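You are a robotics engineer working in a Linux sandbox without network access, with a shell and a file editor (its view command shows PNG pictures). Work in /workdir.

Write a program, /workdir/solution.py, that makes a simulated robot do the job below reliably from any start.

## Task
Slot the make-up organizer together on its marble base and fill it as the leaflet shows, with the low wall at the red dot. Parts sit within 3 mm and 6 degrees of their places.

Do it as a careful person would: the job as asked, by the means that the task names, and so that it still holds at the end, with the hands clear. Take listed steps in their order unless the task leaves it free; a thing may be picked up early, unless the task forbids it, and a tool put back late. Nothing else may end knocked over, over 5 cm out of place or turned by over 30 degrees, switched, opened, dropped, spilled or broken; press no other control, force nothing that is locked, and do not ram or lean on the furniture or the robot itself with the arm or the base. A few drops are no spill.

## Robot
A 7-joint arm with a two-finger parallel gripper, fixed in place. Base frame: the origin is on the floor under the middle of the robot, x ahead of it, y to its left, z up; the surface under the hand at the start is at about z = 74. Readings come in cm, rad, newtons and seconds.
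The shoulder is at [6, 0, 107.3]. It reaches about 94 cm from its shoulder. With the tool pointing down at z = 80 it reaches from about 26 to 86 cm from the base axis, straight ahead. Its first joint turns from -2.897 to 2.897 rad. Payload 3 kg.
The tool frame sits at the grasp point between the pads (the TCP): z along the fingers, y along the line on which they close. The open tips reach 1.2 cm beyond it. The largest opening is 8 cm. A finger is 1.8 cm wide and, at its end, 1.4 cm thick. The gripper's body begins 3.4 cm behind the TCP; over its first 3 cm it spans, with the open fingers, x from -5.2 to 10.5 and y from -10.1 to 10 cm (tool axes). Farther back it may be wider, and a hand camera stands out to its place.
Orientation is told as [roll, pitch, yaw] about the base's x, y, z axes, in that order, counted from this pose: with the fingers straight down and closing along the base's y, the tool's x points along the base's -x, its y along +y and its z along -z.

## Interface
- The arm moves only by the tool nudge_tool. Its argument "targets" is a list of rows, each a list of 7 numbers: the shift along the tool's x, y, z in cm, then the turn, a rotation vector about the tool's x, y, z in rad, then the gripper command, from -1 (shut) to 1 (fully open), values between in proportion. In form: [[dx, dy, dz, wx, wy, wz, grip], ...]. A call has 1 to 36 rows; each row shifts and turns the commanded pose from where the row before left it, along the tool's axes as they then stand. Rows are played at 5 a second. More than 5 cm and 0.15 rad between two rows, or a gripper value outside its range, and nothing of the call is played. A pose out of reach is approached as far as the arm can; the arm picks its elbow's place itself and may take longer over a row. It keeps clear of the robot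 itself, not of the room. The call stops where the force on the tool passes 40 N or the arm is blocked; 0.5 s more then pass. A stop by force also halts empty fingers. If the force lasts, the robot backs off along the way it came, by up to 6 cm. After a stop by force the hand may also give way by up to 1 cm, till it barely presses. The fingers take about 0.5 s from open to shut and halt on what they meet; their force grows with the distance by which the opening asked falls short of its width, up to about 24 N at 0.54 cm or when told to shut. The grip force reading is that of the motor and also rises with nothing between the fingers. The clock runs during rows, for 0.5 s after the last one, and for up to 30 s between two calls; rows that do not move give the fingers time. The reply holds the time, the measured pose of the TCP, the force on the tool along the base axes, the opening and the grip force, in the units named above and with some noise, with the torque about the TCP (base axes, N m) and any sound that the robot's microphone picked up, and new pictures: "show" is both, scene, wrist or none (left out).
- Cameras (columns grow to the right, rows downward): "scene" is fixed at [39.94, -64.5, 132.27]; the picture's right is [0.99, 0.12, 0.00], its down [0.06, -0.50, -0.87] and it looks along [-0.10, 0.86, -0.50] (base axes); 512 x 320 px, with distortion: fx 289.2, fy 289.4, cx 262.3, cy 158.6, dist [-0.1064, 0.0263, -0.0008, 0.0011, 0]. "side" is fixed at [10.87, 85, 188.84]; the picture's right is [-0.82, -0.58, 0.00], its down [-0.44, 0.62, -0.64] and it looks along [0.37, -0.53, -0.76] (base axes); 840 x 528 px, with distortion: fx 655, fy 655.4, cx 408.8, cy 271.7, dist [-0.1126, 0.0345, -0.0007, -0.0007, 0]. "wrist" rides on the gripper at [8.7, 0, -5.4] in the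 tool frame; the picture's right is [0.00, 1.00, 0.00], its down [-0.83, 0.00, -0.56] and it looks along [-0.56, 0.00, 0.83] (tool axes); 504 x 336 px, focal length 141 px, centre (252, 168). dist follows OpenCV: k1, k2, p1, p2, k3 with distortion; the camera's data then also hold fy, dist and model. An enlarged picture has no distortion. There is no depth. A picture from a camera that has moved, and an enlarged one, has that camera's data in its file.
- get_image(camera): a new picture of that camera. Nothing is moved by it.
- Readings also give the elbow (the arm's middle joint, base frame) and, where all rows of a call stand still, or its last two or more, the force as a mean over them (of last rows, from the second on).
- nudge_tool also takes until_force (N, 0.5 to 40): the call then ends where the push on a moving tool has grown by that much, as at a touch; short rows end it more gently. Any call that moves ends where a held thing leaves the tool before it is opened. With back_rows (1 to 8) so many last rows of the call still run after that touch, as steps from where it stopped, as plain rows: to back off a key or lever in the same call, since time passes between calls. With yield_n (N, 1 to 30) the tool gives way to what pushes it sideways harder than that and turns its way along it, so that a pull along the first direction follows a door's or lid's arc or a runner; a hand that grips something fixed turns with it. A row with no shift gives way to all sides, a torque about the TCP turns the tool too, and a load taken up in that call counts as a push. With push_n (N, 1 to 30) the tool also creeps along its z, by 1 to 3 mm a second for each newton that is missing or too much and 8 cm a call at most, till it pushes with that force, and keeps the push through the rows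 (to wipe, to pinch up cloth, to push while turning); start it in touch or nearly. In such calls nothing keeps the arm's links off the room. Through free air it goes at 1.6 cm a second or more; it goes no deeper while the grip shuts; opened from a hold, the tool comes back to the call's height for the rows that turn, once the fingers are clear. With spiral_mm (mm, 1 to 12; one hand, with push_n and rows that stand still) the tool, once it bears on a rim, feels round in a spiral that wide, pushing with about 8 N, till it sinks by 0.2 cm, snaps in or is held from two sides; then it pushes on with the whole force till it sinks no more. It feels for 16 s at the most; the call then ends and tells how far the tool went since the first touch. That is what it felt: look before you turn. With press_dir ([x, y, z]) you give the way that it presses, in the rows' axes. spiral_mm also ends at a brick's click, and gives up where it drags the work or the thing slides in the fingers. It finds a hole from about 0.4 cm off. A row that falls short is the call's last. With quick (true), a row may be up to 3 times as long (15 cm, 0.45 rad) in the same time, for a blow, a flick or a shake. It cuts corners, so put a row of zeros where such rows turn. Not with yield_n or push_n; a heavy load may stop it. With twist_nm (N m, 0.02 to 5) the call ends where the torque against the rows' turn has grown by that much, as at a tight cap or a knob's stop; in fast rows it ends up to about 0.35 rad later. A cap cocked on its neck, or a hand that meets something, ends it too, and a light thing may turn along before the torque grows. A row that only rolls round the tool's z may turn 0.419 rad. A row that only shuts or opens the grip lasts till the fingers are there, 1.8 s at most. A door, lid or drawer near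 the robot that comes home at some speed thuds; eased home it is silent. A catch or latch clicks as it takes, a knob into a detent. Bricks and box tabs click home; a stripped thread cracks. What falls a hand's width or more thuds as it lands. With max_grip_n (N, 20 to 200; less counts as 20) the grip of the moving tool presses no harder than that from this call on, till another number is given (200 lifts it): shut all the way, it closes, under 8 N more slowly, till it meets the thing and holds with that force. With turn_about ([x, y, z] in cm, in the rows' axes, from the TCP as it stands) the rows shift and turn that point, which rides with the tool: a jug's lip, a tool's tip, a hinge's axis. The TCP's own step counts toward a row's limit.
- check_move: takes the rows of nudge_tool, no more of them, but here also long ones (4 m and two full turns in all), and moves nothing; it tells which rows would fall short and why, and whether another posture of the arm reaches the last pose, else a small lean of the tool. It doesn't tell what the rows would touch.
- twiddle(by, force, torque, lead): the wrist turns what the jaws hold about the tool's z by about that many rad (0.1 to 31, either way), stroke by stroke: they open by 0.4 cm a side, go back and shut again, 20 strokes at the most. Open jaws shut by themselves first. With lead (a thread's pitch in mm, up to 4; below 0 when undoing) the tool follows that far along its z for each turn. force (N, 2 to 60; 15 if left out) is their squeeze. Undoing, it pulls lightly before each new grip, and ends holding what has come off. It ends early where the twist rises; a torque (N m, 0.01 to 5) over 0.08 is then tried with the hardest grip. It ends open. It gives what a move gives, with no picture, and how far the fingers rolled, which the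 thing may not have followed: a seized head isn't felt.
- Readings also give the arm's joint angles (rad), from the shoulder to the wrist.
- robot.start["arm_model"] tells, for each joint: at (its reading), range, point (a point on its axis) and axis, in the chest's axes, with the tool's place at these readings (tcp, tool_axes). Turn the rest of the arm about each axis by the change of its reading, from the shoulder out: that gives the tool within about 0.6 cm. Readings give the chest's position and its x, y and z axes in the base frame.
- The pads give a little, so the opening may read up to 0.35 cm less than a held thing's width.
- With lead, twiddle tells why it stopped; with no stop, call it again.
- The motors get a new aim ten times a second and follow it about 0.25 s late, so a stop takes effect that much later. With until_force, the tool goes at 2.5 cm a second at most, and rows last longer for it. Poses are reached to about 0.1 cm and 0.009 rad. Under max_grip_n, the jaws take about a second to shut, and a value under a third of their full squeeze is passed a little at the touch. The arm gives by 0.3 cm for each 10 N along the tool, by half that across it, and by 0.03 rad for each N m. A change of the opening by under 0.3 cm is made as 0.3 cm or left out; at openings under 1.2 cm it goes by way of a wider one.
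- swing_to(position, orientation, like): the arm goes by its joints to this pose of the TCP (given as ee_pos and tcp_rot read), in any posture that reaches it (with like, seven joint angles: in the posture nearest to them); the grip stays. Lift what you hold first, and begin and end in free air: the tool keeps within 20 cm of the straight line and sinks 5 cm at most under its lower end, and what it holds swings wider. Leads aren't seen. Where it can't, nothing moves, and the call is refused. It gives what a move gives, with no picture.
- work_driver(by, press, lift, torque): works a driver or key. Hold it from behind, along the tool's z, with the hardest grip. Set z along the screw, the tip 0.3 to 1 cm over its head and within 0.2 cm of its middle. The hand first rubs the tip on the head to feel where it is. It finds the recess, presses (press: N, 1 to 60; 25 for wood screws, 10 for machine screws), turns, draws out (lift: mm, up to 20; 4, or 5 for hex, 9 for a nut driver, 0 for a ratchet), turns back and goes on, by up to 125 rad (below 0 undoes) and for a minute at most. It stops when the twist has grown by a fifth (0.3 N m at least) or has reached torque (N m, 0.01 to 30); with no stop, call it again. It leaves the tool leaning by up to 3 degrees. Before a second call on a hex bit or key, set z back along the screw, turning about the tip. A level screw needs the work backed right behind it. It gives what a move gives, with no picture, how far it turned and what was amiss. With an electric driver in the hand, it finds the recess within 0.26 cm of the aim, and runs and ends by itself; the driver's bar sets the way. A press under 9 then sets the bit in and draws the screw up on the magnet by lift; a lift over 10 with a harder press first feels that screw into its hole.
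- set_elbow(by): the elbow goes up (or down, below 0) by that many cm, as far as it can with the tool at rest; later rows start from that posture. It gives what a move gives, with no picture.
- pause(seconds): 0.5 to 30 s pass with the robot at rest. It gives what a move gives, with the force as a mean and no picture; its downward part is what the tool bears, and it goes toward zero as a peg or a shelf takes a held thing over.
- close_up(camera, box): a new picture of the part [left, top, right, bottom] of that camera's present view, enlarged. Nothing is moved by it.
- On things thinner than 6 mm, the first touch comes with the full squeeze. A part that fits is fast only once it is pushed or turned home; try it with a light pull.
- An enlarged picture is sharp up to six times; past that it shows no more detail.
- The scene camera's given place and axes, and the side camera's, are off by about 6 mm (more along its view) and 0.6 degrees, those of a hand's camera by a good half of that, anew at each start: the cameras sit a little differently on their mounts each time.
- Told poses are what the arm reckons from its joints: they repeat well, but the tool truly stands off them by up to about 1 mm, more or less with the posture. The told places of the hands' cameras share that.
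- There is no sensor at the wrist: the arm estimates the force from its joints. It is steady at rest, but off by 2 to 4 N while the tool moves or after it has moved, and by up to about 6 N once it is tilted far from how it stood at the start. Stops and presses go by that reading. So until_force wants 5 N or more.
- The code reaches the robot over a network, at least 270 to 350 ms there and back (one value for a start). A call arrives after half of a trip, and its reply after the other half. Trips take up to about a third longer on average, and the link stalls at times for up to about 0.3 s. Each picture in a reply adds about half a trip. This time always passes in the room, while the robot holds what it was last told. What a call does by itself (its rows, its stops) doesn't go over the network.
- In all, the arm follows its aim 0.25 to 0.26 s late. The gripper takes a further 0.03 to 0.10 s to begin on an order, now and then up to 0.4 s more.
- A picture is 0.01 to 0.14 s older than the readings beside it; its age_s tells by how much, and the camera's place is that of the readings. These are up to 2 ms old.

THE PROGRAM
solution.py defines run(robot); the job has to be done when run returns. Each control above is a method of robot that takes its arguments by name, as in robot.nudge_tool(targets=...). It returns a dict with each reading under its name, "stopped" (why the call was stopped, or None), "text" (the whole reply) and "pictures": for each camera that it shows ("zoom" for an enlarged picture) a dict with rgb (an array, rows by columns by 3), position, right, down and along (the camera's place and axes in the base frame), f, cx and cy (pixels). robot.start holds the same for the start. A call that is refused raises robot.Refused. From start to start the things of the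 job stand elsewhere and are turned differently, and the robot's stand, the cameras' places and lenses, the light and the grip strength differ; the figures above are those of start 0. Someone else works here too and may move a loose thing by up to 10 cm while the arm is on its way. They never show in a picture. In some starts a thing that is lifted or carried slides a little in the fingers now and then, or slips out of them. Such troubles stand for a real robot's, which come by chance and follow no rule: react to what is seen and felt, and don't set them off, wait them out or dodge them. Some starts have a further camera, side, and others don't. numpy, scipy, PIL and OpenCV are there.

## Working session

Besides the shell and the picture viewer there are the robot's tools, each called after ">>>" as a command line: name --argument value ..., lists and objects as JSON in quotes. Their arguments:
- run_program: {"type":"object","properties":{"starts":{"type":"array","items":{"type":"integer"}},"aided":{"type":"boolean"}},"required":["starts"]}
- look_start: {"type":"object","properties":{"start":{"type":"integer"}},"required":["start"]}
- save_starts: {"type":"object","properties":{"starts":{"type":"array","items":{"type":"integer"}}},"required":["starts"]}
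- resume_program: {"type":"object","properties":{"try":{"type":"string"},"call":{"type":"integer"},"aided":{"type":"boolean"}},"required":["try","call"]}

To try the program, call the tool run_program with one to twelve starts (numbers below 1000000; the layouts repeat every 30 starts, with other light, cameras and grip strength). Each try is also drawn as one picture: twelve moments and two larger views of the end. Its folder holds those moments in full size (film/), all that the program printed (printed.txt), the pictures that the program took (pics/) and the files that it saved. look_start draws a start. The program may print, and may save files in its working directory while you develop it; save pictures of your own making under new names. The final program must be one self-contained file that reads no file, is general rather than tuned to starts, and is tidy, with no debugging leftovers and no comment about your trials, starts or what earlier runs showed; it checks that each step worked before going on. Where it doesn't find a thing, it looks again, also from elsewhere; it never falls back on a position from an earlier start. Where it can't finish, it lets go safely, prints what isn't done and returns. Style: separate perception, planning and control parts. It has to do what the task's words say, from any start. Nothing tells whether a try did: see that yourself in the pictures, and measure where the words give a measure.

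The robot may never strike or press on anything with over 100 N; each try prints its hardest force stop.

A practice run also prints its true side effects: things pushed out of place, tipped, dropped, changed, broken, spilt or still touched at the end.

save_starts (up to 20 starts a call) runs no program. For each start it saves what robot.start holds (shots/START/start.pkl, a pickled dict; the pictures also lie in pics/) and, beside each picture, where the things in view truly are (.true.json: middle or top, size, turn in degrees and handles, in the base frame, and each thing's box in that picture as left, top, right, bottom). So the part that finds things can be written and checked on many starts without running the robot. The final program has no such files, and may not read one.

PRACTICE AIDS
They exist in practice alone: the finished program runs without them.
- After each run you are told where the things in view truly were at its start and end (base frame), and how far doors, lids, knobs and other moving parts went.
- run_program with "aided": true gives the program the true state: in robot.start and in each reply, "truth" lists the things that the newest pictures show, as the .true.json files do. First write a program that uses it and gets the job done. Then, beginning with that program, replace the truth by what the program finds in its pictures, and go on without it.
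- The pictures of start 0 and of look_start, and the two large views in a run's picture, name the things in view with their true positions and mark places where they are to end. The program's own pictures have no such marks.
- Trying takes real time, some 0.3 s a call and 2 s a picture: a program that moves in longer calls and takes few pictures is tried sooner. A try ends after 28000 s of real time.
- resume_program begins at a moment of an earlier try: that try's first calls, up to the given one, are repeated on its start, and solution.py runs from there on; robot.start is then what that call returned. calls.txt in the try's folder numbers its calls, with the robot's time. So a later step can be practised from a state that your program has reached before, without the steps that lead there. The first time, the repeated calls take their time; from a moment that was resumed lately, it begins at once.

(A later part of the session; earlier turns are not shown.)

```bash
cd /workdir/dev; cat p42_walls.py p45_site.py p50_arm.py
```

```text
# ======================================================================================
# Perception: finding a wall that has fallen, by its long straight edges
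# ======================================================================================

class Clues:
    """The edges in a view that border on some colour and belong to nothing that is known."""

    def __init__(self, view, colour, scene):
        self.view = view
        products, grain = view.tensor(0.7)
        xx, xy, yy = np.moveaxis(products, 2, 0)
        coloured = cv2.blur(likeness(view)[COLOURS.index(colour)], (3, 3))
        wanted = cv2.dilate(coloured, np.ones((7, 7))) / np.float32(255)
        cover = scene.obstacles().grown(-0.15)
        for shape, T in [(scene.base_shape, scene.base)] + [(p.kind.shape, p.pose) for p in scene.parts]:
            points, tangents = visible_edges(shape, T, view, cover)
            ends = view.project(points[:, None] + tangents[:, None] * [[-0.25], [0.25]])[0]
            cv2.polylines(wanted, np.round(ends).astype("i4"), False, 0, 3)
        sure = wanted * np.clip((np.sqrt((xx + yy) / grain) - 1.5) / 4, 0, 1) / (xx + yy + 1e-6)
        self.field = cv2.GaussianBlur(np.dstack([sure * (xx - yy), sure * 2 * xy]), (0, 0), 1.3)

    def along(self, pixels, ways):
        """How well the picture bears out edges that run so through pixels: from -1 to 1."""
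        x, y = np.moveaxis(unit(ways), -1, 0)
        cos, sin = np.moveaxis(sample(self.field, pixels), -1, 0)
        return cos * (y * y - x * x) - 2 * sin * x * y

    def support(self, points, tangents):
        pixels = self.view.project(points)[0]
        return self.along(pixels, self.view.project(points + 0.01 * tangents)[0] - pixels)

    def rays(self):
        """The rays to both ends of each straight edge."""
        view = self.view
        found = cv2.createLineSegmentDetector().detect(view.rgb[..., 1].copy())[0]
        ends = np.zeros((1, 2, 2)) if found is None else found.reshape(-1, 2, 2)
        spans = ends[:, 1:] - ends[:, :1]
        merits = (self.along(ends[:, :1] + np.linspace(0, 1, 9)[:, None] * spans, spans).mean(1)
                  * np.linalg.norm(spans[:, 0], axis=1))
        flat = (ends[np.argsort(-merits)[:40]] - view.centre) / view.f
        return np.dstack([flat, np.ones(flat.shape[:2])]) @ view.pose[:3, :3].T


def straight_edges(clues, cover, low, high, count=10):
    """Straight edges in a region, as poses with x along them."""
    ends = []
    for (eye, rays), (other_eye, others) in itertools.permutations(
            [(clue.view.eye, clue.rays()) for clue in clues], 2):
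        planes = np.cross(others[:, 0], others[:, 1])
        depths = (planes @ (other_eye - eye)) / (rays @ planes.T + 1e-12)
        ends.append(eye + (depths.transpose(0, 2, 1)[..., None] * rays[:, None]).reshape(-1, 2, 3))
    ends = np.concatenate(ends)
    middles, spans = ends.mean(1), ends[:, 1] - ends[:, 0]
    lengths = np.linalg.norm(spans, axis=1)
    likely = (((middles > low - Z) & (middles < high)).all(1) & (lengths > 3) & (lengths < 20)
              & (np.abs(spans[:, 2]) < 0.6 * lengths))
    middles, ways = middles[likely], unit(spans[likely])
    if not len(ways):
        return []
    points = middles[:, None] + np.linspace(-6, 6, 13)[:, None] * ways[:, None]
    support = np.mean([clue.support(points, ways[:, None]) for clue in clues], 0)
    scores = (support * (cover.distance(points) > 0.2)).mean(1)
    edges = []
    while len(edges) < count and scores.max() > 0.05:
        middle, way = middles[scores.argmax()], ways[scores.argmax()]
        across = unit(np.cross(Z, way))
        edges.append(pose(middle, np.c_[way, across, np.cross(way, across)]))
        scores[np.linalg.norm(np.cross(points - middle, way), axis=2).max(1) < 1.0] = 0
    return edges


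def wall_along(kind, edge, clues, cover):
    """The likeliest poses of a wall that has its top or its bottom along an edge."""
    points, tangents = kind.shape.edges[:, 0], kind.shape.edges[:, 1]
    outline = np.flatnonzero((points[:, 1] > 0) & (np.abs(tangents[:, 1]) < 0.5))[::4]
    lengthwise = np.flatnonzero(np.abs(tangents[:, 0]) > 0.9)
    half, poses = kind.shape.size[0] / 2, []
    for rim, yaw in itertools.product((np.argmin, np.argmax), (0, math.pi)[:2 // len(kind.symmetries)]):
        point, way = kind.shape.edges[lengthwise[rim(points[lengthwise, 2])], :2]
        own = inverse(pose((point - way * point[0] / way[0]) * [1, 0, 1], np.c_[way, Y, np.cross(way, Y)]))
        rolled = [pose(rotation=turn(X * roll) @ turn(Z * yaw)) @ own for roll in np.arange(0, math.tau, 0.1)]
        slid = [edge @ pose(X * slide) for slide in np.arange(2 - half, half - 2, 0.35)]
        poses.append((np.array(slid)[:, None] @ rolled).reshape(-1, 4, 4))
    poses = np.concatenate(poses)
    poses = poses[cover.distance(poses[:, :3, 3]) > 0]
    turned = poses[:, :3, :3].transpose(0, 2, 1)
    lines = points[outline] * [1, 0, 1] @ turned + poses[:, None, :3, 3], tangents[outline] @ turned
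    scores = np.mean([clue.support(*lines).mean(1) for clue in clues], 0)
    best = np.argsort(-scores)[:200]
    right, shown = kind.skin.areas(poses[best], [clue.view for clue in clues])
    guesses = sorted(zip(scores[best] * right / (shown + 1), poses[best]), key=lambda guess: -guess[0])
    return itertools.islice(((score, kind, T) for score, T in guesses
                             if -1.3 < kind.shape.boxes.at(T).gap(cover) < 0.8), 2)


def find_fallen_wall(kinds, views, scene, low, high):
    """The best sighting in a region of a wall of one of these kinds, if there is one."""
    cover, guesses = scene.obstacles(), []
    for kind in dict.fromkeys(kinds):
        clues = [Clues(view, kind.shape.colours[0], scene) for view in views]
        for edge in straight_edges(clues, cover, low, high):
            guesses += wall_along(kind, edge, clues, cover)
    sightings = [refit(kind, T @ pose(side * WALL / 2 * Y), views, cover, [0.3, 0.2, 0.3, 0.06, 0.03, 0.03])
                 for _, kind, T in sorted(guesses, key=lambda guess: -guess[0])[:5] for side in (1, -1)]
    best = max(sightings, key=lambda sighting: sighting.evidence, default=None)
    if best: LOG('  fallen', best.kind.name, best.pose[:3, 3], 'tilt %.0f c%.2f e%.2f gap %.2f' % (math.degrees(tilt_of(best.pose)), best.colour, best.edges, best.kind.shape.boxes.at(best.pose).gap(cover)))  #DEV
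    return best if best and best.convincing and best.edges > 0.42 else None
def colour_cast(base, views):
    """The tint that the camera gives to the white marble."""
    points = apply(base, np.random.default_rng(0).uniform([-7, -10, 0], [7, 10, 0], (300, 3)))
    values = [tints(sample(view.rgb, view.project(points)[0][None])[0]) for view in views]
    return np.median(np.concatenate(values), 0) * [1, 1, 0]


def best_fit(shape, starts, views, information, reaches, cover):
    """Of fits from several starts, the one that finds most edges, and the share of them found."""
    fits = [fit_edges(shape, T, views, information, reaches, cover) for T in starts]
    hits = [edge_hits(shape, T, views, cover, max(reaches[-1], 0.12)) for T in fits]
    shares = [found.sum() / (len(found) + 5) for found in hits]
    return fits[int(np.argmax(shares))], max(shares)


def calibrate_fixed(camera, shape, T, views, cover):
    """Finds a fixed camera's true place from how it shows a shape that is known to be at T."""
    told = camera.told_mount
    starts = [shifted(T, told[:3, :3] @ [x, y, 0])
              for x, y in itertools.product((0, -1.5, 1.5), repeat=2)]
    shown, share = best_fit(shape, starts, views, expectation([1.2] * 3 + [0.012] * 3),
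                            [1.2, 0.7, 0.4, 0.25, 0.15, 0.12], cover)
    camera.error = inverse(told) @ T @ inverse(shown) @ told
    return share


def find_furniture(base, views):
    """The mat, the rack and the stand lie around the base."""
    cover = (base_shape().boxes + Boxes.spanning([-11.5, 17, -0.5], [14, 35, 4])).at(base)
    information = expectation([1, 1, 0.03, 0.001, 0.001, 0.02])
    T, share = best_fit(furniture_shape(), [base], views, information, [0.3, 0.15], cover)
    if share > 0.4:
        return T, share
    starts = [shifted(base, [x, y, 0]) for x, y in itertools.product((0, -2, 2, -4, 4), repeat=2)]
    return best_fit(furniture_shape(), starts, views, information, [1.2, 0.6, 0.3, 0.15], cover)


def find_leaflet(furniture, views):
    """The leaflet stands along the mat's far edge."""
    starts = [furniture @ pose([x, y, -BASE_HEIGHT - MAT_HEIGHT])
              for x in (17.8, 19, 20.2) for y in np.arange(-4.8, 5, 1.2)]
    return best_fit(leaflet_shape(), starts, views, expectation([2, 2, 0.05, 0.002, 0.01, 0.05]),
                    [1.2, 0.7, 0.4, 0.2, 0.15], Boxes())


def find_walls(kinds, furniture, views, cover):
    """Which wall stands how in each slot of the rack, beginning with the nearest slot."""
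    found, wanted = [], list(kinds)
    for slot in RACK_SLOTS:
        sightings = []
        for kind in dict.fromkeys(wanted):
            for yaw in (math.pi / 2, -math.pi / 2)[:2 // len(kind.symmetries)]:
                T = furniture @ pose(slot + Z * kind.height / 2, turn(Z * yaw))
                sightings.append(refit(kind, T, views, cover, [0.15, 0.1, 0.05, 0.02, 0.003, 0.004]))
        best = max(sightings, key=lambda sighting: sighting.evidence, default=None)
        if best is not None and best.convincing:
            wanted.remove(best.kind)
            found.append(best)
            cover += best.kind.shape.boxes.at(best.pose)
    return found


def refit(kind, T, views, cover, sigmas):
    """Fits a part that should be at T, give or take these sigmas in its own axes."""
    reaches = [reach for reach in (0.6, 0.4, 0.25) if reach < 2.5 * max(sigmas[:3])]
    cover = cover.grown(-0.08)
    T = fit_edges(kind.shape, T, views, expectation(sigmas, T[:3, :3]),
                  reaches + [0.15, 0.08, 0.05], cover)
    return judge(kind, T, views, cover)


def fit_in_two(kind, T, near, far, information, reaches, cover):
    """Fits a part in a wrist view and a room view, which may be a millimetre or two apart.

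    Returns the pose and the evidence for it.
    """
    expected, offset = T, np.zeros(3)
    information = block_diag(information, np.eye(3) / 0.15 ** 2)
    for reach in reaches:
        rows, matches = [], []
        for view, apart in ((near, 0), (far, 1)):
            seen = shifted(T, apart * offset)
            for match in edge_matches(kind.shape, seen, [view], cover, reach):
                rows.append(np.c_[match.rows(seen[:3, 3]), apart * match.gradient])
                matches.append(match)
        if matches:
            pull = information @ np.r_[twist_between(T, expected), -offset]
            step = robust_step(np.concatenate(rows), matches, information, pull)
            T, offset = twisted(T, step[:6]), offset + step[6:]
    return T, (rate(kind, T, [near], cover).evidence
               + rate(kind, shifted(T, offset), [far], cover).evidence - (offset @ offset) / 0.15 ** 2)


def fit_held(kind, T, tool, near, far, cover):
    """Fits a part that should be at T between the fingers, but may have slid or swung there."""
    def fit(start, play, reaches):
        sigmas = [play, 0.08, play, 0.006, 0.12 * play, 0.006]
        return fit_in_two(kind, start, near, far, expectation(sigmas, tool[:3, :3]), reaches, cover)

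    firm, firm_evidence = fit(T, 0.1, [0.25, 0.15, 0.08, 0.05, 0.03])
    down = unit(-tool[2, :3] * [1, 0, 1])
    starts = [tool @ pose(sink * down + aside * np.cross(Y, down), turn(Y * swing)) @ inverse(tool) @ T
              for sink, aside, swing in itertools.product(
                  (0, 0.7, 1.4, 2.1), (-0.45, 0.45), (-0.36, -0.22, -0.08, 0.08, 0.22, 0.36))]
    rough = sorted((fit(start, 0.4, [0.45, 0.3, 0.15]) for start in starts), key=lambda item: -item[1])
    slid, evidence = max((fit(start, 0.3, [0.15, 0.08, 0.05, 0.03]) for start, _ in rough[:3]),
                         key=lambda item: item[1])
    LOG('  held firm %.1f' % firm_evidence, twist_between(inverse(tool) @ T, inverse(tool) @ firm)[[0, 1, 2, 4]], 'slid %.1f' % evidence, twist_between(inverse(tool) @ T, inverse(tool) @ slid)[[0, 1, 2, 4]])  #DEV
    return slid if evidence > firm_evidence + 3 + 0.1 * abs(firm_evidence) else firm


def clear_views(part, views, cover, least=0.4):
    """The views that show at least this share of what the part turns towards them."""
    def shown(view):
        points = apply(part.pose, part.kind.skin.points)
        facing = ((view.eye - points) * (part.kind.skin.normals @ part.pose[:3, :3].T)).sum(1) > 0
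        points = points[facing]
        return (view.contains(view.project(points)[0])
                & ~(cover + view.robot).hide(points, view.eye)).mean()

    return [view for view in views if shown(view) >= least]


def seems_gone(part, view, cover):
    """Whether a view from close by lacks a part's colours where they should show."""
    share, area = part.kind.skin.share(part.pose, [view], cover)
    return (not part.kind.flat and np.linalg.norm(part.pose[:3, 3] - view.eye) < 40
            and share < 0.25 and area > 4 and bool(clear_views(part, [view], cover, 0.6)))
# ======================================================================================
# Planning: the arm's kinematics
# ======================================================================================

def _about(axis, angles):
    """Rotation matrices about the y (1) or z (2) axis, for an array of angles."""
    angles = np.asarray(angles, float)
    i, j = (axis + 1) % 3, (axis + 2) % 3
    R = np.zeros(angles.shape + (3, 3))
    R[..., axis, axis] = 1
    R[..., i, i] = R[..., j, j] = np.cos(angles)
    R[..., j, i] = np.sin(angles)
    R[..., i, j] = -R[..., j, i]
    return R


class Arm:
    """Closed-form kinematics of the seven joints, and balls that cover the links."""

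    UPPER = np.array([8.25, 0, 31.6])
    FORE = np.array([-8.25, 0, 38.4])
    WRIST = np.array([-8.8, 0, 0])
    HAND = np.array([0, 0, 20.7])
    # Balls as x, y, z, radius: in the frames after the fourth, fifth and sixth joint.
    BALLS = (
        np.array([[0, -4, 0, 7], [0, 4, 0, 7], [-8.25, 0, 6, 6.5], [-8.25, 0, 12, 6.2]]),
        np.array([[0, 0, -22, 6], [0, 4, -17, 5.2], [0, 8, -12, 3.8], [0, 9, -7, 3.8],
                  [0, 8.5, 0, 5.2], [0, 4, 0, 5.6]]),
        np.array([[0, 0, 0, 4.9], [-4.4, 0, 0, 4.9], [-8.8, 0, 1, 5], [-8.8, 0, -4, 5],
                  [-8.8, 0, 5.5, 4.8]]),
    )

    def __init__(self, start):
        model = start["arm_model"]
        self.shoulder = np.array(start["chest position"]) + model["point"][0]
        self.low, self.high = np.array(model["range"]).T

    def _frames(self, q):
        q = np.asarray(q, float)
        R3 = _about(2, q[..., 0]) @ _about(1, q[..., 1]) @ _about(2, q[..., 2])
        R4 = R3 @ _about(1, q[..., 3])
        R5 = R4 @ _about(2, q[..., 4])
        R6 = R5 @ _about(1, q[..., 5])
        elbow = self.shoulder + R3 @ self.UPPER
        wrist = elbow + R4 @ self.FORE
        return (elbow, R4), (wrist, R5), (wrist, R6)

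    def tool(self, q):
        """The tool's pose at these joint angles."""
        wrist, R6 = self._frames(q)[2]
        return pose(wrist + R6 @ (self.WRIST + self.HAND), R6 @ _about(2, q[6]))

    def balls(self, q):
        """Centres and radii of the balls that cover the elbow, forearm and wrist."""
        centres = [origin[..., None, :] + local[:, :3] @ np.swapaxes(R, -1, -2)
                   for (origin, R), local in zip(self._frames(q), self.BALLS)]
        return np.concatenate(centres, axis=-2), np.concatenate(self.BALLS)[:, 3]

    def may_reach(self, T):
        """A quick test that rules out poses beyond the stretched arm."""
        offset = (T[:3, 3] - self.shoulder) @ T[:3, :3] - self.HAND
        wrist = math.hypot(math.hypot(*offset[:2]) + self.WRIST[0], offset[2])
        return wrist < np.linalg.norm(self.UPPER) + np.linalg.norm(self.FORE) - 0.4

    def postures(self, T):
        """All sampled postures that put the tool at T, as rows of joint angles."""
        q7 = np.arange(self.low[6], self.high[6], 0.04)
        R6 = T[:3, :3] @ _about(2, -q7)
        reach = T[:3, 3] - R6 @ (self.WRIST + self.HAND) - self.shoulder
        upper, fore = np.linalg.norm(self.UPPER), np.linalg.norm(self.FORE)
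        cosine = ((reach ** 2).sum(1) - upper ** 2 - fore ** 2) / (2 * upper * fore)
        near = np.abs(cosine) < 1
        if not near.any():
            return np.zeros((0, 7))
        q7, R6, reach = q7[near], R6[near], reach[near]
        q4 = self.straight + np.arccos(cosine[near])
        in4 = _about(1, -q4) @ self.UPPER + self.FORE
        in6 = times(np.swapaxes(R6, 1, 2), reach)
        ratio = in4[:, 2] / np.hypot(in6[:, 0], in6[:, 2])
        solvable = np.abs(ratio) < 1
        found = []
        for sign in (1, -1):
            q6 = sign * np.arccos(np.clip(ratio, -1, 1)) - np.arctan2(in6[:, 0], in6[:, 2])
            q6 = (q6 + 1.5) % math.tau - 1.5
            in5 = times(_about(1, q6), in6)
            q5 = np.arctan2(in4[:, 1], in4[:, 0]) - np.arctan2(in5[:, 1], in5[:, 0])
            q5 = (q5 + math.pi) % math.tau - math.pi
            R3 = R6 @ _about(1, -q6) @ _about(2, -q5) @ _about(1, -q4)
            for side in (1, -1):
                q1 = np.arctan2(side * R3[:, 1, 2], side * R3[:, 0, 2])
                q2 = side * np.arccos(np.clip(R3[:, 2, 2], -1, 1))
                q3 = np.arctan2(side * R3[:, 2, 1], -side * R3[:, 2, 0])
                found.append(np.c_[q1, q2, q3, q4, q5, q6, q7][solvable])
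        found = np.concatenate(found)
        return found[((found > self.low) & (found < self.high)).all(1)]

    @property
    def straight(self):
        """The elbow's angle at full stretch."""
        return math.atan2(self.UPPER[0], self.UPPER[2]) - math.atan2(self.FORE[0], self.FORE[2])
```

```bash
cd /workdir/dev; cat p60_plan.py p70_control.py
```

```text
# ======================================================================================
# Planning: grasps, places and ways between them
# ======================================================================================

@dataclass
class Goal:
    """A pose of a part, the way up that frees it, and from how high it may be let go."""
    pose: np.ndarray
    lift: float = 2.5
    drop: float = 0.0
    cost: float = 0.0
    actual: np.ndarray = None  # where the part is, if the closing fingers are to turn it first


@dataclass
class Dock:
    """A pose at which a part is taken or left, and the ways there with and without it."""
    tool: np.ndarray
    bare: np.ndarray
    laden: np.ndarray
    posture: np.ndarray
    opening: float
    cost: float
    goal: Goal


@dataclass
class Move:
    part: Part
    grasp: Grasp
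    take: Dock
    leave: Dock
    step: Step = None  # none where the part is only put down elsewhere


def shortfall(gap, wanted):
    """A cost that grows as a gap gets smaller than wanted."""
    return np.maximum(0, 1 - gap / wanted) ** 2


class Planner:
    STEEPEST = math.radians(72)
    LEAVING_GAPS = (0.4, 0.8, 1.25)  # beside the open pads, the best first

    def __init__(self, arm, scene):
        self.arm, self.scene = arm, scene

    def arm_gaps(self, postures, obstacles):
        centres, radii = self.arm.balls(postures)
        tall = obstacles.only(obstacles.tops > (centres[..., 2] - radii).min() - 4)
        return np.minimum((tall.distance(centres) - radii).min(-1), 4.0)

    def posture(self, T, obstacles, near=None, pull=0.0):
        """The most comfortable posture for a pose that keeps the arm clear, and its cost."""
        Q = self.arm.postures(T)
        slack = np.minimum(Q - self.arm.low, self.arm.high - Q)
        bend = Q[:, 3] - self.arm.straight
        cost = (0.5 * Q[:, 2] ** 2 + 0.15 * Q[:, 4] ** 2 + 3 * shortfall(slack, 0.45).sum(1)
                + 6 * shortfall(bend, 0.8))
        if near is not None:
            cost += pull * ((Q - near) ** 2).sum(1)
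        order = [i for i in np.argsort(cost) if slack[i].min() > 0.07 and bend[i] > 0.22][:40]
        if not order:
            return None, np.inf
        gaps = self.arm_gaps(Q[order], obstacles)
        cost = np.where(gaps > 0.8, cost[order] + 5 * shortfall(gaps, 4), np.inf)
        return (Q[order][cost.argmin()] if np.isfinite(cost.min()) else None), cost.min()

    def follows(self, T, posture, obstacles):
        """Whether the arm gets from a posture to a pose nearby without a flip."""
        q, _ = self.posture(T, obstacles, posture, 8)
        return q is not None and np.abs(q - posture).max() < 0.8

    @staticmethod
    def crowding(poses, opening, obstacles, held=False):
        """The cost of the hand's nearness to the obstacles at these poses.

        A plan keeps some room in reserve, which may be used up once the part is held.
        """
        fingers = finger_boxes(opening).along(poses).gap(obstacles, 0.8)
        if fingers < (-0.1 if held else 0.1):
            return np.inf
        body = (HAND_BODY + HAND_CAMERA).along(poses).gap(obstacles, 1.6)
        return np.inf if body < (0.05 if held else 0.35) else 2 * shortfall(fingers, 0.8) + 3 * shortfall(body, 1.6)

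    def dock(self, part, grasp, goal, obstacles, gaps):
        """The best way to have the hand at a part's pose; gaps are those beside the open pads."""
        tool, held = shifted(goal.pose, Z * goal.drop) @ grasp.tool, grasp.held
        laden = shifted(tool, Z * (goal.lift - goal.drop))
        if not (self.arm.may_reach(tool) and np.isfinite(
                self.crowding([tool], grasp.width + 2 * min(gaps), obstacles, held))):
            return None
        posture, cost = self.posture(tool, obstacles)
        if posture is None or not self.follows(laden, posture, obstacles):
            return None
        cost += self.crowding(poses_between(tool, laden, 1.0), grasp.width, obstacles, held)
        own = part.kind.shape.boxes.at(goal.pose if goal.actual is None else goal.actual)
        body, best = HAND_BODY + HAND_CAMERA, None
        body_room = min(0.3, body.at(tool).gap(own) - 0.05) if held else 0.3
        for (rank, gap), (extra, way) in itertools.product(
                enumerate(gaps), ((0, -tool[:3, 2]), (0.4, unit(Z - tool[:3, 2])), (0.8, Z))):
            if best is not None and best.cost < cost + extra + 0.7 * rank:
                continue
            opening, bare = min(grasp.width + 2 * gap, 8.0), shifted(tool, 7 * way)
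            path = [tool] + poses_between(tool, bare, 1.2)
            total = cost + extra + 0.7 * rank + self.crowding(path, opening, obstacles, held)
            if (total < (best.cost if best else np.inf)
                    and body.along(path).gap(own) > body_room
                    and finger_boxes(opening).along(path).gap(own) > (0.1 if held else 0.25)
                    and finger_boxes(opening).at(bare).gap(own) > 0.8
                    and self.follows(bare, posture, obstacles)):
                best = Dock(tool, bare, laden, posture, opening, total, goal)
        return best

    def options(self, grasp, goals, symmetries):
        """The goals in all their turns that could suit a grasp, the likeliest first."""
        found = []
        for goal in goals:
            poses = goal.pose @ symmetries
            leans = np.arccos(np.clip(-poses[:, 2, :3] @ grasp.tool[:3, 2], -1, 1))
            found += [replace(goal, pose=T, cost=goal.cost + 2 * lean ** 2)
                      for T, lean in zip(poses, leans) if lean < self.STEEPEST]
        return sorted(found, key=lambda goal: goal.cost)

    def best_dock(self, part, grasp, options, obstacles, gaps, limit=np.inf):
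        best = None
        for goal in options:
            if goal.cost >= limit:
                break
            dock = self.dock(part, grasp, goal, obstacles, gaps)
            if dock is not None and dock.cost + goal.cost < limit:
                dock.cost += goal.cost
                best, limit = dock, dock.cost
        return best

    def release(self, part, grasp, goals, symmetries):
        """The best dock at which to leave a part that is held so."""
        return self.best_dock(part, grasp, self.options(grasp, goals, symmetries),
                              self.scene.obstacles(part), self.LEAVING_GAPS)

    def freeing_lift(self, part):
        """How far a part has to go up to be clear of what is around it."""
        around, lift = self.scene.obstacles(part), 1.3
        while lift < 7 and part.boxes.at(pose(Z * lift)).gap(around) < 0.2:
            lift += 0.4
        return lift + 1.2

    @staticmethod
    def rough_sources(part, grasp, lift):
        """The poses to which the closing fingers could turn a part, about the level of the pads."""
        T, pivot = part.pose, apply(part.pose, Z * grasp.tool[2, 3])
        if part.kind.flat:
            axis, costs = T[:3, 0], {angle: 12 * angle for angle in (0.07, 0.14, 0.21)}
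        else:
            # A pad that stops short of a corner squeezes the part away like a pip.
            ahead = np.cross(grasp.tool[:3, 1], T[2, :3])
            to_end = part.kind.shape.size @ np.abs(ahead) / 2 - abs(apply(grasp.tool, 0.3 * Z) @ ahead)
            axis, costs = Z, {}
            for angle in (0.17, 0.35, 0.52, 0.68):
                corner = grasp.width / 2 * math.sin(angle) - to_end * math.cos(angle)
                if corner < 0.5:
                    costs[angle] = 3 * angle + 8 * max(corner, 0)
        return [Goal(pose(pivot, turn(axis * sign * angle)) @ shifted(T, -pivot), lift,
                     cost=cost, actual=T) for angle, cost in costs.items() for sign in (1, -1)]

    def transfer(self, part, goals, ignoring=(), rough=False):
        """The grasp and the two docks that best bring a part to one of the goals."""
        kind, obstacles = part.kind, self.scene.obstacles(part, *ignoring)
        gaps = (0.6, 0.4) if kind.flat else (1.6, 1.1) if rough else (1.1, 0.6, 0.35)
        lift, candidates = self.freeing_lift(part), []
        for grasp in kind.grasps:
            sources = self.rough_sources(part, grasp, lift) if rough else [Goal(part.pose, lift)]
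            here = [goal for goal in self.options(grasp, sources, kind.symmetries)
                    if self.arm.may_reach(goal.pose @ grasp.tool)]
            there = here and self.options(grasp, goals, kind.symmetries)
            if there:
                candidates.append((grasp.cost + here[0].cost + there[0].cost, grasp, here, there))
        best, limit = None, np.inf
        for bound, grasp, here, there in sorted(candidates, key=lambda item: item[0]):
            if bound + 0.5 >= limit:
                break
            take = self.best_dock(part, grasp, here, obstacles, gaps,
                                  limit - grasp.cost - there[0].cost)
            leave = take and self.best_dock(part, grasp, there, obstacles, self.LEAVING_GAPS,
                                            limit - grasp.cost - take.cost)
            if leave:
                best, limit = Move(part, grasp, take, leave), grasp.cost + take.cost + leave.cost
        return best

    @staticmethod
    def seat_goals(step, seat):
        """A holder's cell leaves no room for fingers, so it may slide down the last bit."""
        drops = (0, 0.6, 1.0, 1.4, 1.9) if step.kind.hollow else (0,)
        return [Goal(seat, step.depth + 1.2, drop, 1.2 * drop) for drop in drops]

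    def seating(self, part, step, ignoring=()):
        goals = self.seat_goals(step, self.scene.seat(step))
        move = self.transfer(part, goals, ignoring)
        if move is None and part.kind.flat:
            move = self.transfer(part, goals, ignoring, rough=True)
        return move and replace(move, step=step)

    def shifting(self, part, ignoring=()):
        """A move that leaves a part on a free spot: standing if it can, else lying."""
        for standing, rough in ((True, False), (True, True), (False, False), (False, True)):
            move = self.transfer(part, self.rest_goals(part, standing), ignoring, rough)
            if move:
                return move
        return None

    def in_the_way(self, other, move):
        for dock in (move.take, move.leave):
            path = [dock.tool] + poses_between(dock.tool, dock.bare, 1.2) + [dock.laden]
            if (self.crowding(path, dock.opening, other.boxes) > 2.5
                    or self.arm_gaps(dock.posture[None], other.boxes)[0] < 2):
                return True
        return False

    def next_move(self, step):
        """The next move towards a step: it may first bring the part nearer or clear the way."""
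        loose = self.scene.loose()
        parts = sorted((part for part in loose if part.kind is step.kind),
                       key=lambda part: (part.troubles, np.hypot(*part.pose[:2, 3])))
        awkward = [part for part in parts if not part.handy]
        moves = itertools.chain((self.seating(part, step) for part in parts),
                                (self.shifting(part) for part in awkward))
        move = next(filter(None, moves), None)
        if move:
            return move
        movable = [part for part in loose if not part.kind.flat]
        hopes = itertools.chain((self.seating(part, step, movable) for part in parts),
                                (self.shifting(part, movable) for part in awkward))
        for hope in filter(None, hopes):
            blockers = [part for part in movable
                        if part is not hope.part and self.in_the_way(part, hope)]
            LOG('  blockers', [part.kind.name for part in blockers])  #DEV
            for part in sorted(blockers, key=lambda part: np.hypot(*part.pose[:2, 3])):
                move = self.shifting(part)
                if move:
                    return move
        return None

    def free_spots(self, part, radius, count=3):
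        """Roomy, level places on the table or the mat, within easy reach."""
        low, high = self.scene.region()
        ticks = [np.arange(a + radius + 3, b - radius - 3, 2.0) for a, b in zip(low[:2], high[:2])]
        grid = np.stack(np.meshgrid(*ticks, [0]), -1).reshape(-1, 3)
        grid[:, 2] = self.scene.floor(grid)
        ring = np.c_[circle(radius + 1.5, count=8), np.zeros(8)]
        level = (self.scene.floor(grid[:, None] + ring) == grid[:, 2:]).all(1)
        things = self.scene.obstacles(part)
        room = things.only(things.tops > self.scene.table + MAT_HEIGHT + 0.3).distance(grid + 2 * Z)
        cost = (6 * shortfall(room, radius + 12) + (np.hypot(*grid[:, :2].T) - 55) ** 2 / 200
                + np.linalg.norm(grid - part.pose[:3, 3], axis=1) / 80
                + 8 * shortfall(np.linalg.norm(grid - self.scene.base[:3, 3], axis=1), 32))
        cost[~level | (room < radius + 2.5)] = np.inf
        spots = []
        while len(spots) < count and np.isfinite(cost.min()):
            spots.append((grid[cost.argmin()], cost.min()))
            cost[np.linalg.norm(grid - spots[-1][0], axis=1) < 10] = np.inf
        return spots

    def rest_goals(self, part, standing):
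        """Poses in which a part can be left on the table, to be taken anew."""
        kind = part.kind
        if standing and kind.flat:
            return self.slot_goals(part)
        if standing and kind.round:
            return []
        stance = pose(Z * kind.height / 2) if standing else kind.lying
        radius = 0.7 * kind.shape.size[0] if standing else 0.55 * kind.shape.size.max()
        return [Goal(pose(spot, turn(Z * (math.atan2(spot[1], spot[0]) + yaw))) @ stance, cost=cost)
                for spot, cost in self.free_spots(part, radius)
                for yaw in np.arange(2 if standing else 8) * math.pi / 4]

    def slot_goals(self, part):
        """The ways in which a wall can stand in a free slot of the rack."""
        kind, others = part.kind, self.scene.others(part)
        poses = [floor @ pose(Z * kind.height / 2, turn(Z * yaw))
                 for floor, length in self.scene.slots if length >= kind.shape.size[0]
                 for yaw in (0, math.pi)]
        return [Goal(T, GROOVE_DEPTH + 1.2) for T in poses if kind.shape.boxes.at(T).gap(others) > 0.5]

    def hanging_goals(self, part):
        """Poses in which a part just touches the table, tilted as it is now or a little less."""
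        goals, R = [], part.pose[:3, :3]
        for (spot, cost), yaw, lean in itertools.product(
                self.free_spots(part, 0.55 * part.kind.shape.size.max()),
                np.arange(8) * math.pi / 4, (0 * X, X, -X, Y, -Y)):
            turned = pose(rotation=turn(0.4 * lean) @ turn(Z * yaw) @ R)
            lowest = part.kind.shape.boxes.at(turned).corners()[:, 2].min()
            goals.append(Goal(shifted(turned, spot - Z * lowest), cost=cost + 3 * lean @ lean))
        return goals

    def viewpoint(self, mount, target, wish, posture, swivel=0.0):
        """A posture high over the table that has the camera on a target, from near a wished place."""
        obstacles, best, least = self.scene.obstacles(), None, np.inf
        outward = unit(wish * [1, 1, 0])
        shifts = [out * outward + side * np.cross(Z, outward) + up * Z for out, side, up in
                  itertools.product((0, -5, 5, -10, 10, -17, 17, -25), (0, -6, 6), (0, 5, 10))]
        for shift in sorted(shifts, key=np.linalg.norm):
            eye, price = wish + shift, np.linalg.norm(shift) / 4
            if price >= least:
                break
            sight = unit(target - eye)
            price += 2 * obstacles.hide((target - 7 * sight)[None], eye)[0]
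            for extra, pitch in itertools.product((0, 0.6, -0.6), (0.3, 0.6)):
                right = turn(Z * (math.atan2(eye[1], eye[0]) + swivel + extra)) @ Y
                right = unit(right - sight * (sight @ right))
                R = np.c_[np.cross(right, sight), right, sight] @ turn(Y * (0.6 - pitch))
                T = pose(eye - R @ mount[:3, 3], R)
                hand = hand_boxes(8).at(T)
                if (np.hypot(*T[:2, 3]) > 27 and hand.corners()[:, 2].min() > self.scene.table + 14
                        and hand.gap(obstacles) > 2.5):
                    q, cost = self.posture(T, obstacles, posture, 0.05)
                    cost += price + abs(extra) + 2 * (pitch - 0.3)
                    if cost < least:
                        best, least = q, cost
        return best

    def passable(self, q0, q1, load, obstacles):
        """Whether the joints can go straight from one posture to another."""
        count = max(2, math.ceil(np.abs(q1 - q0).max() / 0.035))
        Q = q0 + np.linspace(0, 1, count + 1)[1:-1, None] * (q1 - q0)
        ends = np.array([self.arm.tool(q)[:3, 3] for q in (q0, q1)])
        swept = Boxes()
        for q in Q:
            T = self.arm.tool(q)
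            distance = np.linalg.norm(ends - T[:3, 3], axis=1).min()
            if np.hypot(*T[:2, 3]) < 24:
                return False
            swept += load.grown(min(2.5, 0.2 * distance)).at(T)
        return swept.gap(obstacles, 0.5) > 0 and self.arm_gaps(Q, obstacles).min() > 0.6

    def escape(self, posture, load, obstacles):
        """The short straight way that best gets the hand and its load out of a tight place."""
        T = self.arm.tool(posture)

        def room(offset):
            q, _ = self.posture(shifted(T, offset), obstacles, posture, 8)
            if q is None or np.abs(q - posture).max() > 0.8:
                return -np.inf
            gaps = [load.at(shifted(T, offset * k / 4)).gap(obstacles, 3) for k in (1, 2, 3, 4)]
            return 4 * min(gaps) + gaps[-1] + 0.1 * offset[2]

        return max((5 * unit([x, y, 1]) for x, y in itertools.product((0, -0.5, 0.5, -1.2, 1.2), repeat=2)),
                   key=room)

    def route(self, q0, q1, load, obstacles):
        """Postures by which the hand and its load get from q0 to q1, the last being q1."""
        if self.passable(q0, q1, load, obstacles):
            return [q1]
        ends = [(q, self.arm.tool(q)) for q in (q0, q1)]
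        top = max(T[2, 3] for _, T in ends)
        known = {}

        def via(end, rise, pull):
            if (end, rise, pull) not in known:
                q, T = ends[end]
                lifted = shifted(T, np.r_[-pull * unit(T[:2, 3]), top + rise - T[2, 3]])
                found = q
                if gap_between(T, lifted)[0] > 0.5:
                    found = self.posture(lifted, obstacles, q, 2)[0]
                    if found is not None and (np.abs(found - q).max() > 1.2
                                              or not self.passable(q, found, load, obstacles)):
                        found = None
                known[end, rise, pull] = found
            return known[end, rise, pull]

        choices = itertools.product((0, 3, 6, 10, 15, 22, 30), (0, 6, 14), (0, 6, 14))
        for rise, first, second in sorted(choices, key=lambda c: 2 * c[0] + c[1] + c[2]):
            a, b = via(0, rise, first), via(1, rise, second)
            if a is not None and b is not None and self.passable(a, b, load, obstacles):
                return [q for q in (a, b) if q is not q0 and q is not q1] + [q1]
        return None
# ======================================================================================
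# Control: the hand and its camera
# ======================================================================================

class Trouble(Exception):
    """A step went wrong in a way that another try may mend."""


class Hand:
    def __init__(self, robot):
        self.robot, self.arm = robot, Arm(robot.start)
        self.grip = min(robot.start["opening"] / 4 - 1, 1)
        self.held, self.in_hand = None, None  # a part, and its pose in the tool's frame
        self.note(robot.start)
        self.camera = Camera("wrist", robot.start["pictures"]["wrist"], self.tool)
        self.room_camera = Camera("scene", robot.start["pictures"]["scene"])

    def ask(self, control, **arguments):
        try:
            return control(**arguments)
        except self.robot.Refused as refusal:
            raise Trouble(f"the robot refused a call ({refusal})") from refusal

    def note(self, reply):
        rotation = Rotation.from_euler("xyz", reply["tcp_rot"]).as_matrix() @ TOOL_DOWN
        self.tool, self.joints = pose(reply["ee_pos"], rotation), np.array(reply["joint angles"])
        self.opening, self.force = reply["opening"], np.array(reply["force"])
        self.stopped = reply.get("stopped")
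        if self.held:
            self.held.pose = self.tool @ self.in_hand
        self.reply = reply  #DEV

    def hold(self, part, T):
        """Notes that a part, which is now at T, rides with the tool."""
        self.held, self.in_hand, part.pose = part, inverse(self.tool) @ T, T

    @property
    def load(self):
        """The boxes of the hand and of what it holds, in the tool's frame."""
        boxes = hand_boxes(self.opening)
        return boxes + self.held.kind.shape.boxes.at(self.in_hand) if self.held else boxes

    def rows(self, poses):
        steps = [inverse(A) @ B for A, B in zip([self.tool] + poses, poses)]
        return [[*step[:3, 3], *turn_vector(step[:3, :3]), self.grip] for step in steps]

    def play(self, rows, **options):
        """Plays rows of any number. Returns whether they all ran."""
        for first in range(0, len(rows), 36):
            targets = [[float(value) for value in row] for row in rows[first:first + 36]]
            self.note(self.ask(self.robot.nudge_tool, targets=targets, **options))
            if self.stopped:
                LOG('stopped', self.stopped, self.force)  #DEV
                return False
        return True

    def glide(self, T, step=1.5, **options):
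        """Moves the tool in a straight line."""
        return self.play(self.rows(poses_between(self.tool, T, step)), **options)

    def shift(self, offset, step=1.5, **options):
        return self.glide(shifted(self.tool, offset), step, **options)

    def settle(self, T):
        """Goes as near to a pose close by as the arm's steps of 1 mm and half a degree allow."""
        for attempt in range(7):
            miss = twist_between(self.tool, T)
            if attempt < 4 and np.abs(miss[3:]).max() > 0.0058:
                moved = self.glide(T, 1.0)
            elif np.abs(miss[:3]).max() > 0.058:
                moved = self.shift(np.round(miss[:3], 1) * (np.abs(miss[:3]) > 0.058), 1.0)
            else:
                break
            if not moved:
                return False
        return True

    def swing(self, posture, splits=3):
        """Goes by the joints to a posture, in shorter stretches if the robot refuses the whole."""
        T = self.arm.tool(posture)
        orientation = Rotation.from_matrix(T[:3, :3] @ TOOL_DOWN).as_euler("xyz")
        try:
            self.note(self.robot.swing_to(position=T[:3, 3].tolist(), like=posture.tolist(),
                                          orientation=orientation.tolist()))
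        except self.robot.Refused:
            LOG('  refused', self.joints, posture)  #DEV
            return (splits > 0 and self.swing((self.joints + posture) / 2, splits - 1)
                    and self.swing(posture, splits - 1))
        if self.stopped or np.abs(self.joints - posture).max() > .15:  #DEV
            LOG('  swing', self.stopped, self.joints - posture)  #DEV
        return not self.stopped

    def open_to(self, opening):
        self.grip = float(np.clip(opening / 4 - 1, -1, 1))
        self.play([[0] * 6 + [self.grip]])

    def rest(self, seconds=0.5):
        self.note(self.robot.pause(seconds=seconds))

    def close_up(self, camera, box, robot):
        reply = self.ask(self.robot.close_up, camera=camera.name, box=box)
        return View(reply["pictures"]["zoom"], camera, robot)

    def picture(self, points, rows=215):
        """An enlarged view of the part of the wrist picture in which the points lie."""
        return self.close_up(self.camera, self.camera.box(apply(inverse(self.tool), points), rows),
                             (finger_boxes(self.opening) + HAND_BODY).at(self.tool))

    def room_picture(self, points):
        """The same from the camera that is fixed in the room."""
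        centres, radii = self.arm.balls(self.joints)
        links = Boxes(centres, [np.eye(3)] * len(radii), np.outer(radii, [0.9] * 3))
        return self.close_up(self.room_camera, self.room_camera.box(points),
                             links + hand_boxes(self.opening).grown(0.15).at(self.tool))
```

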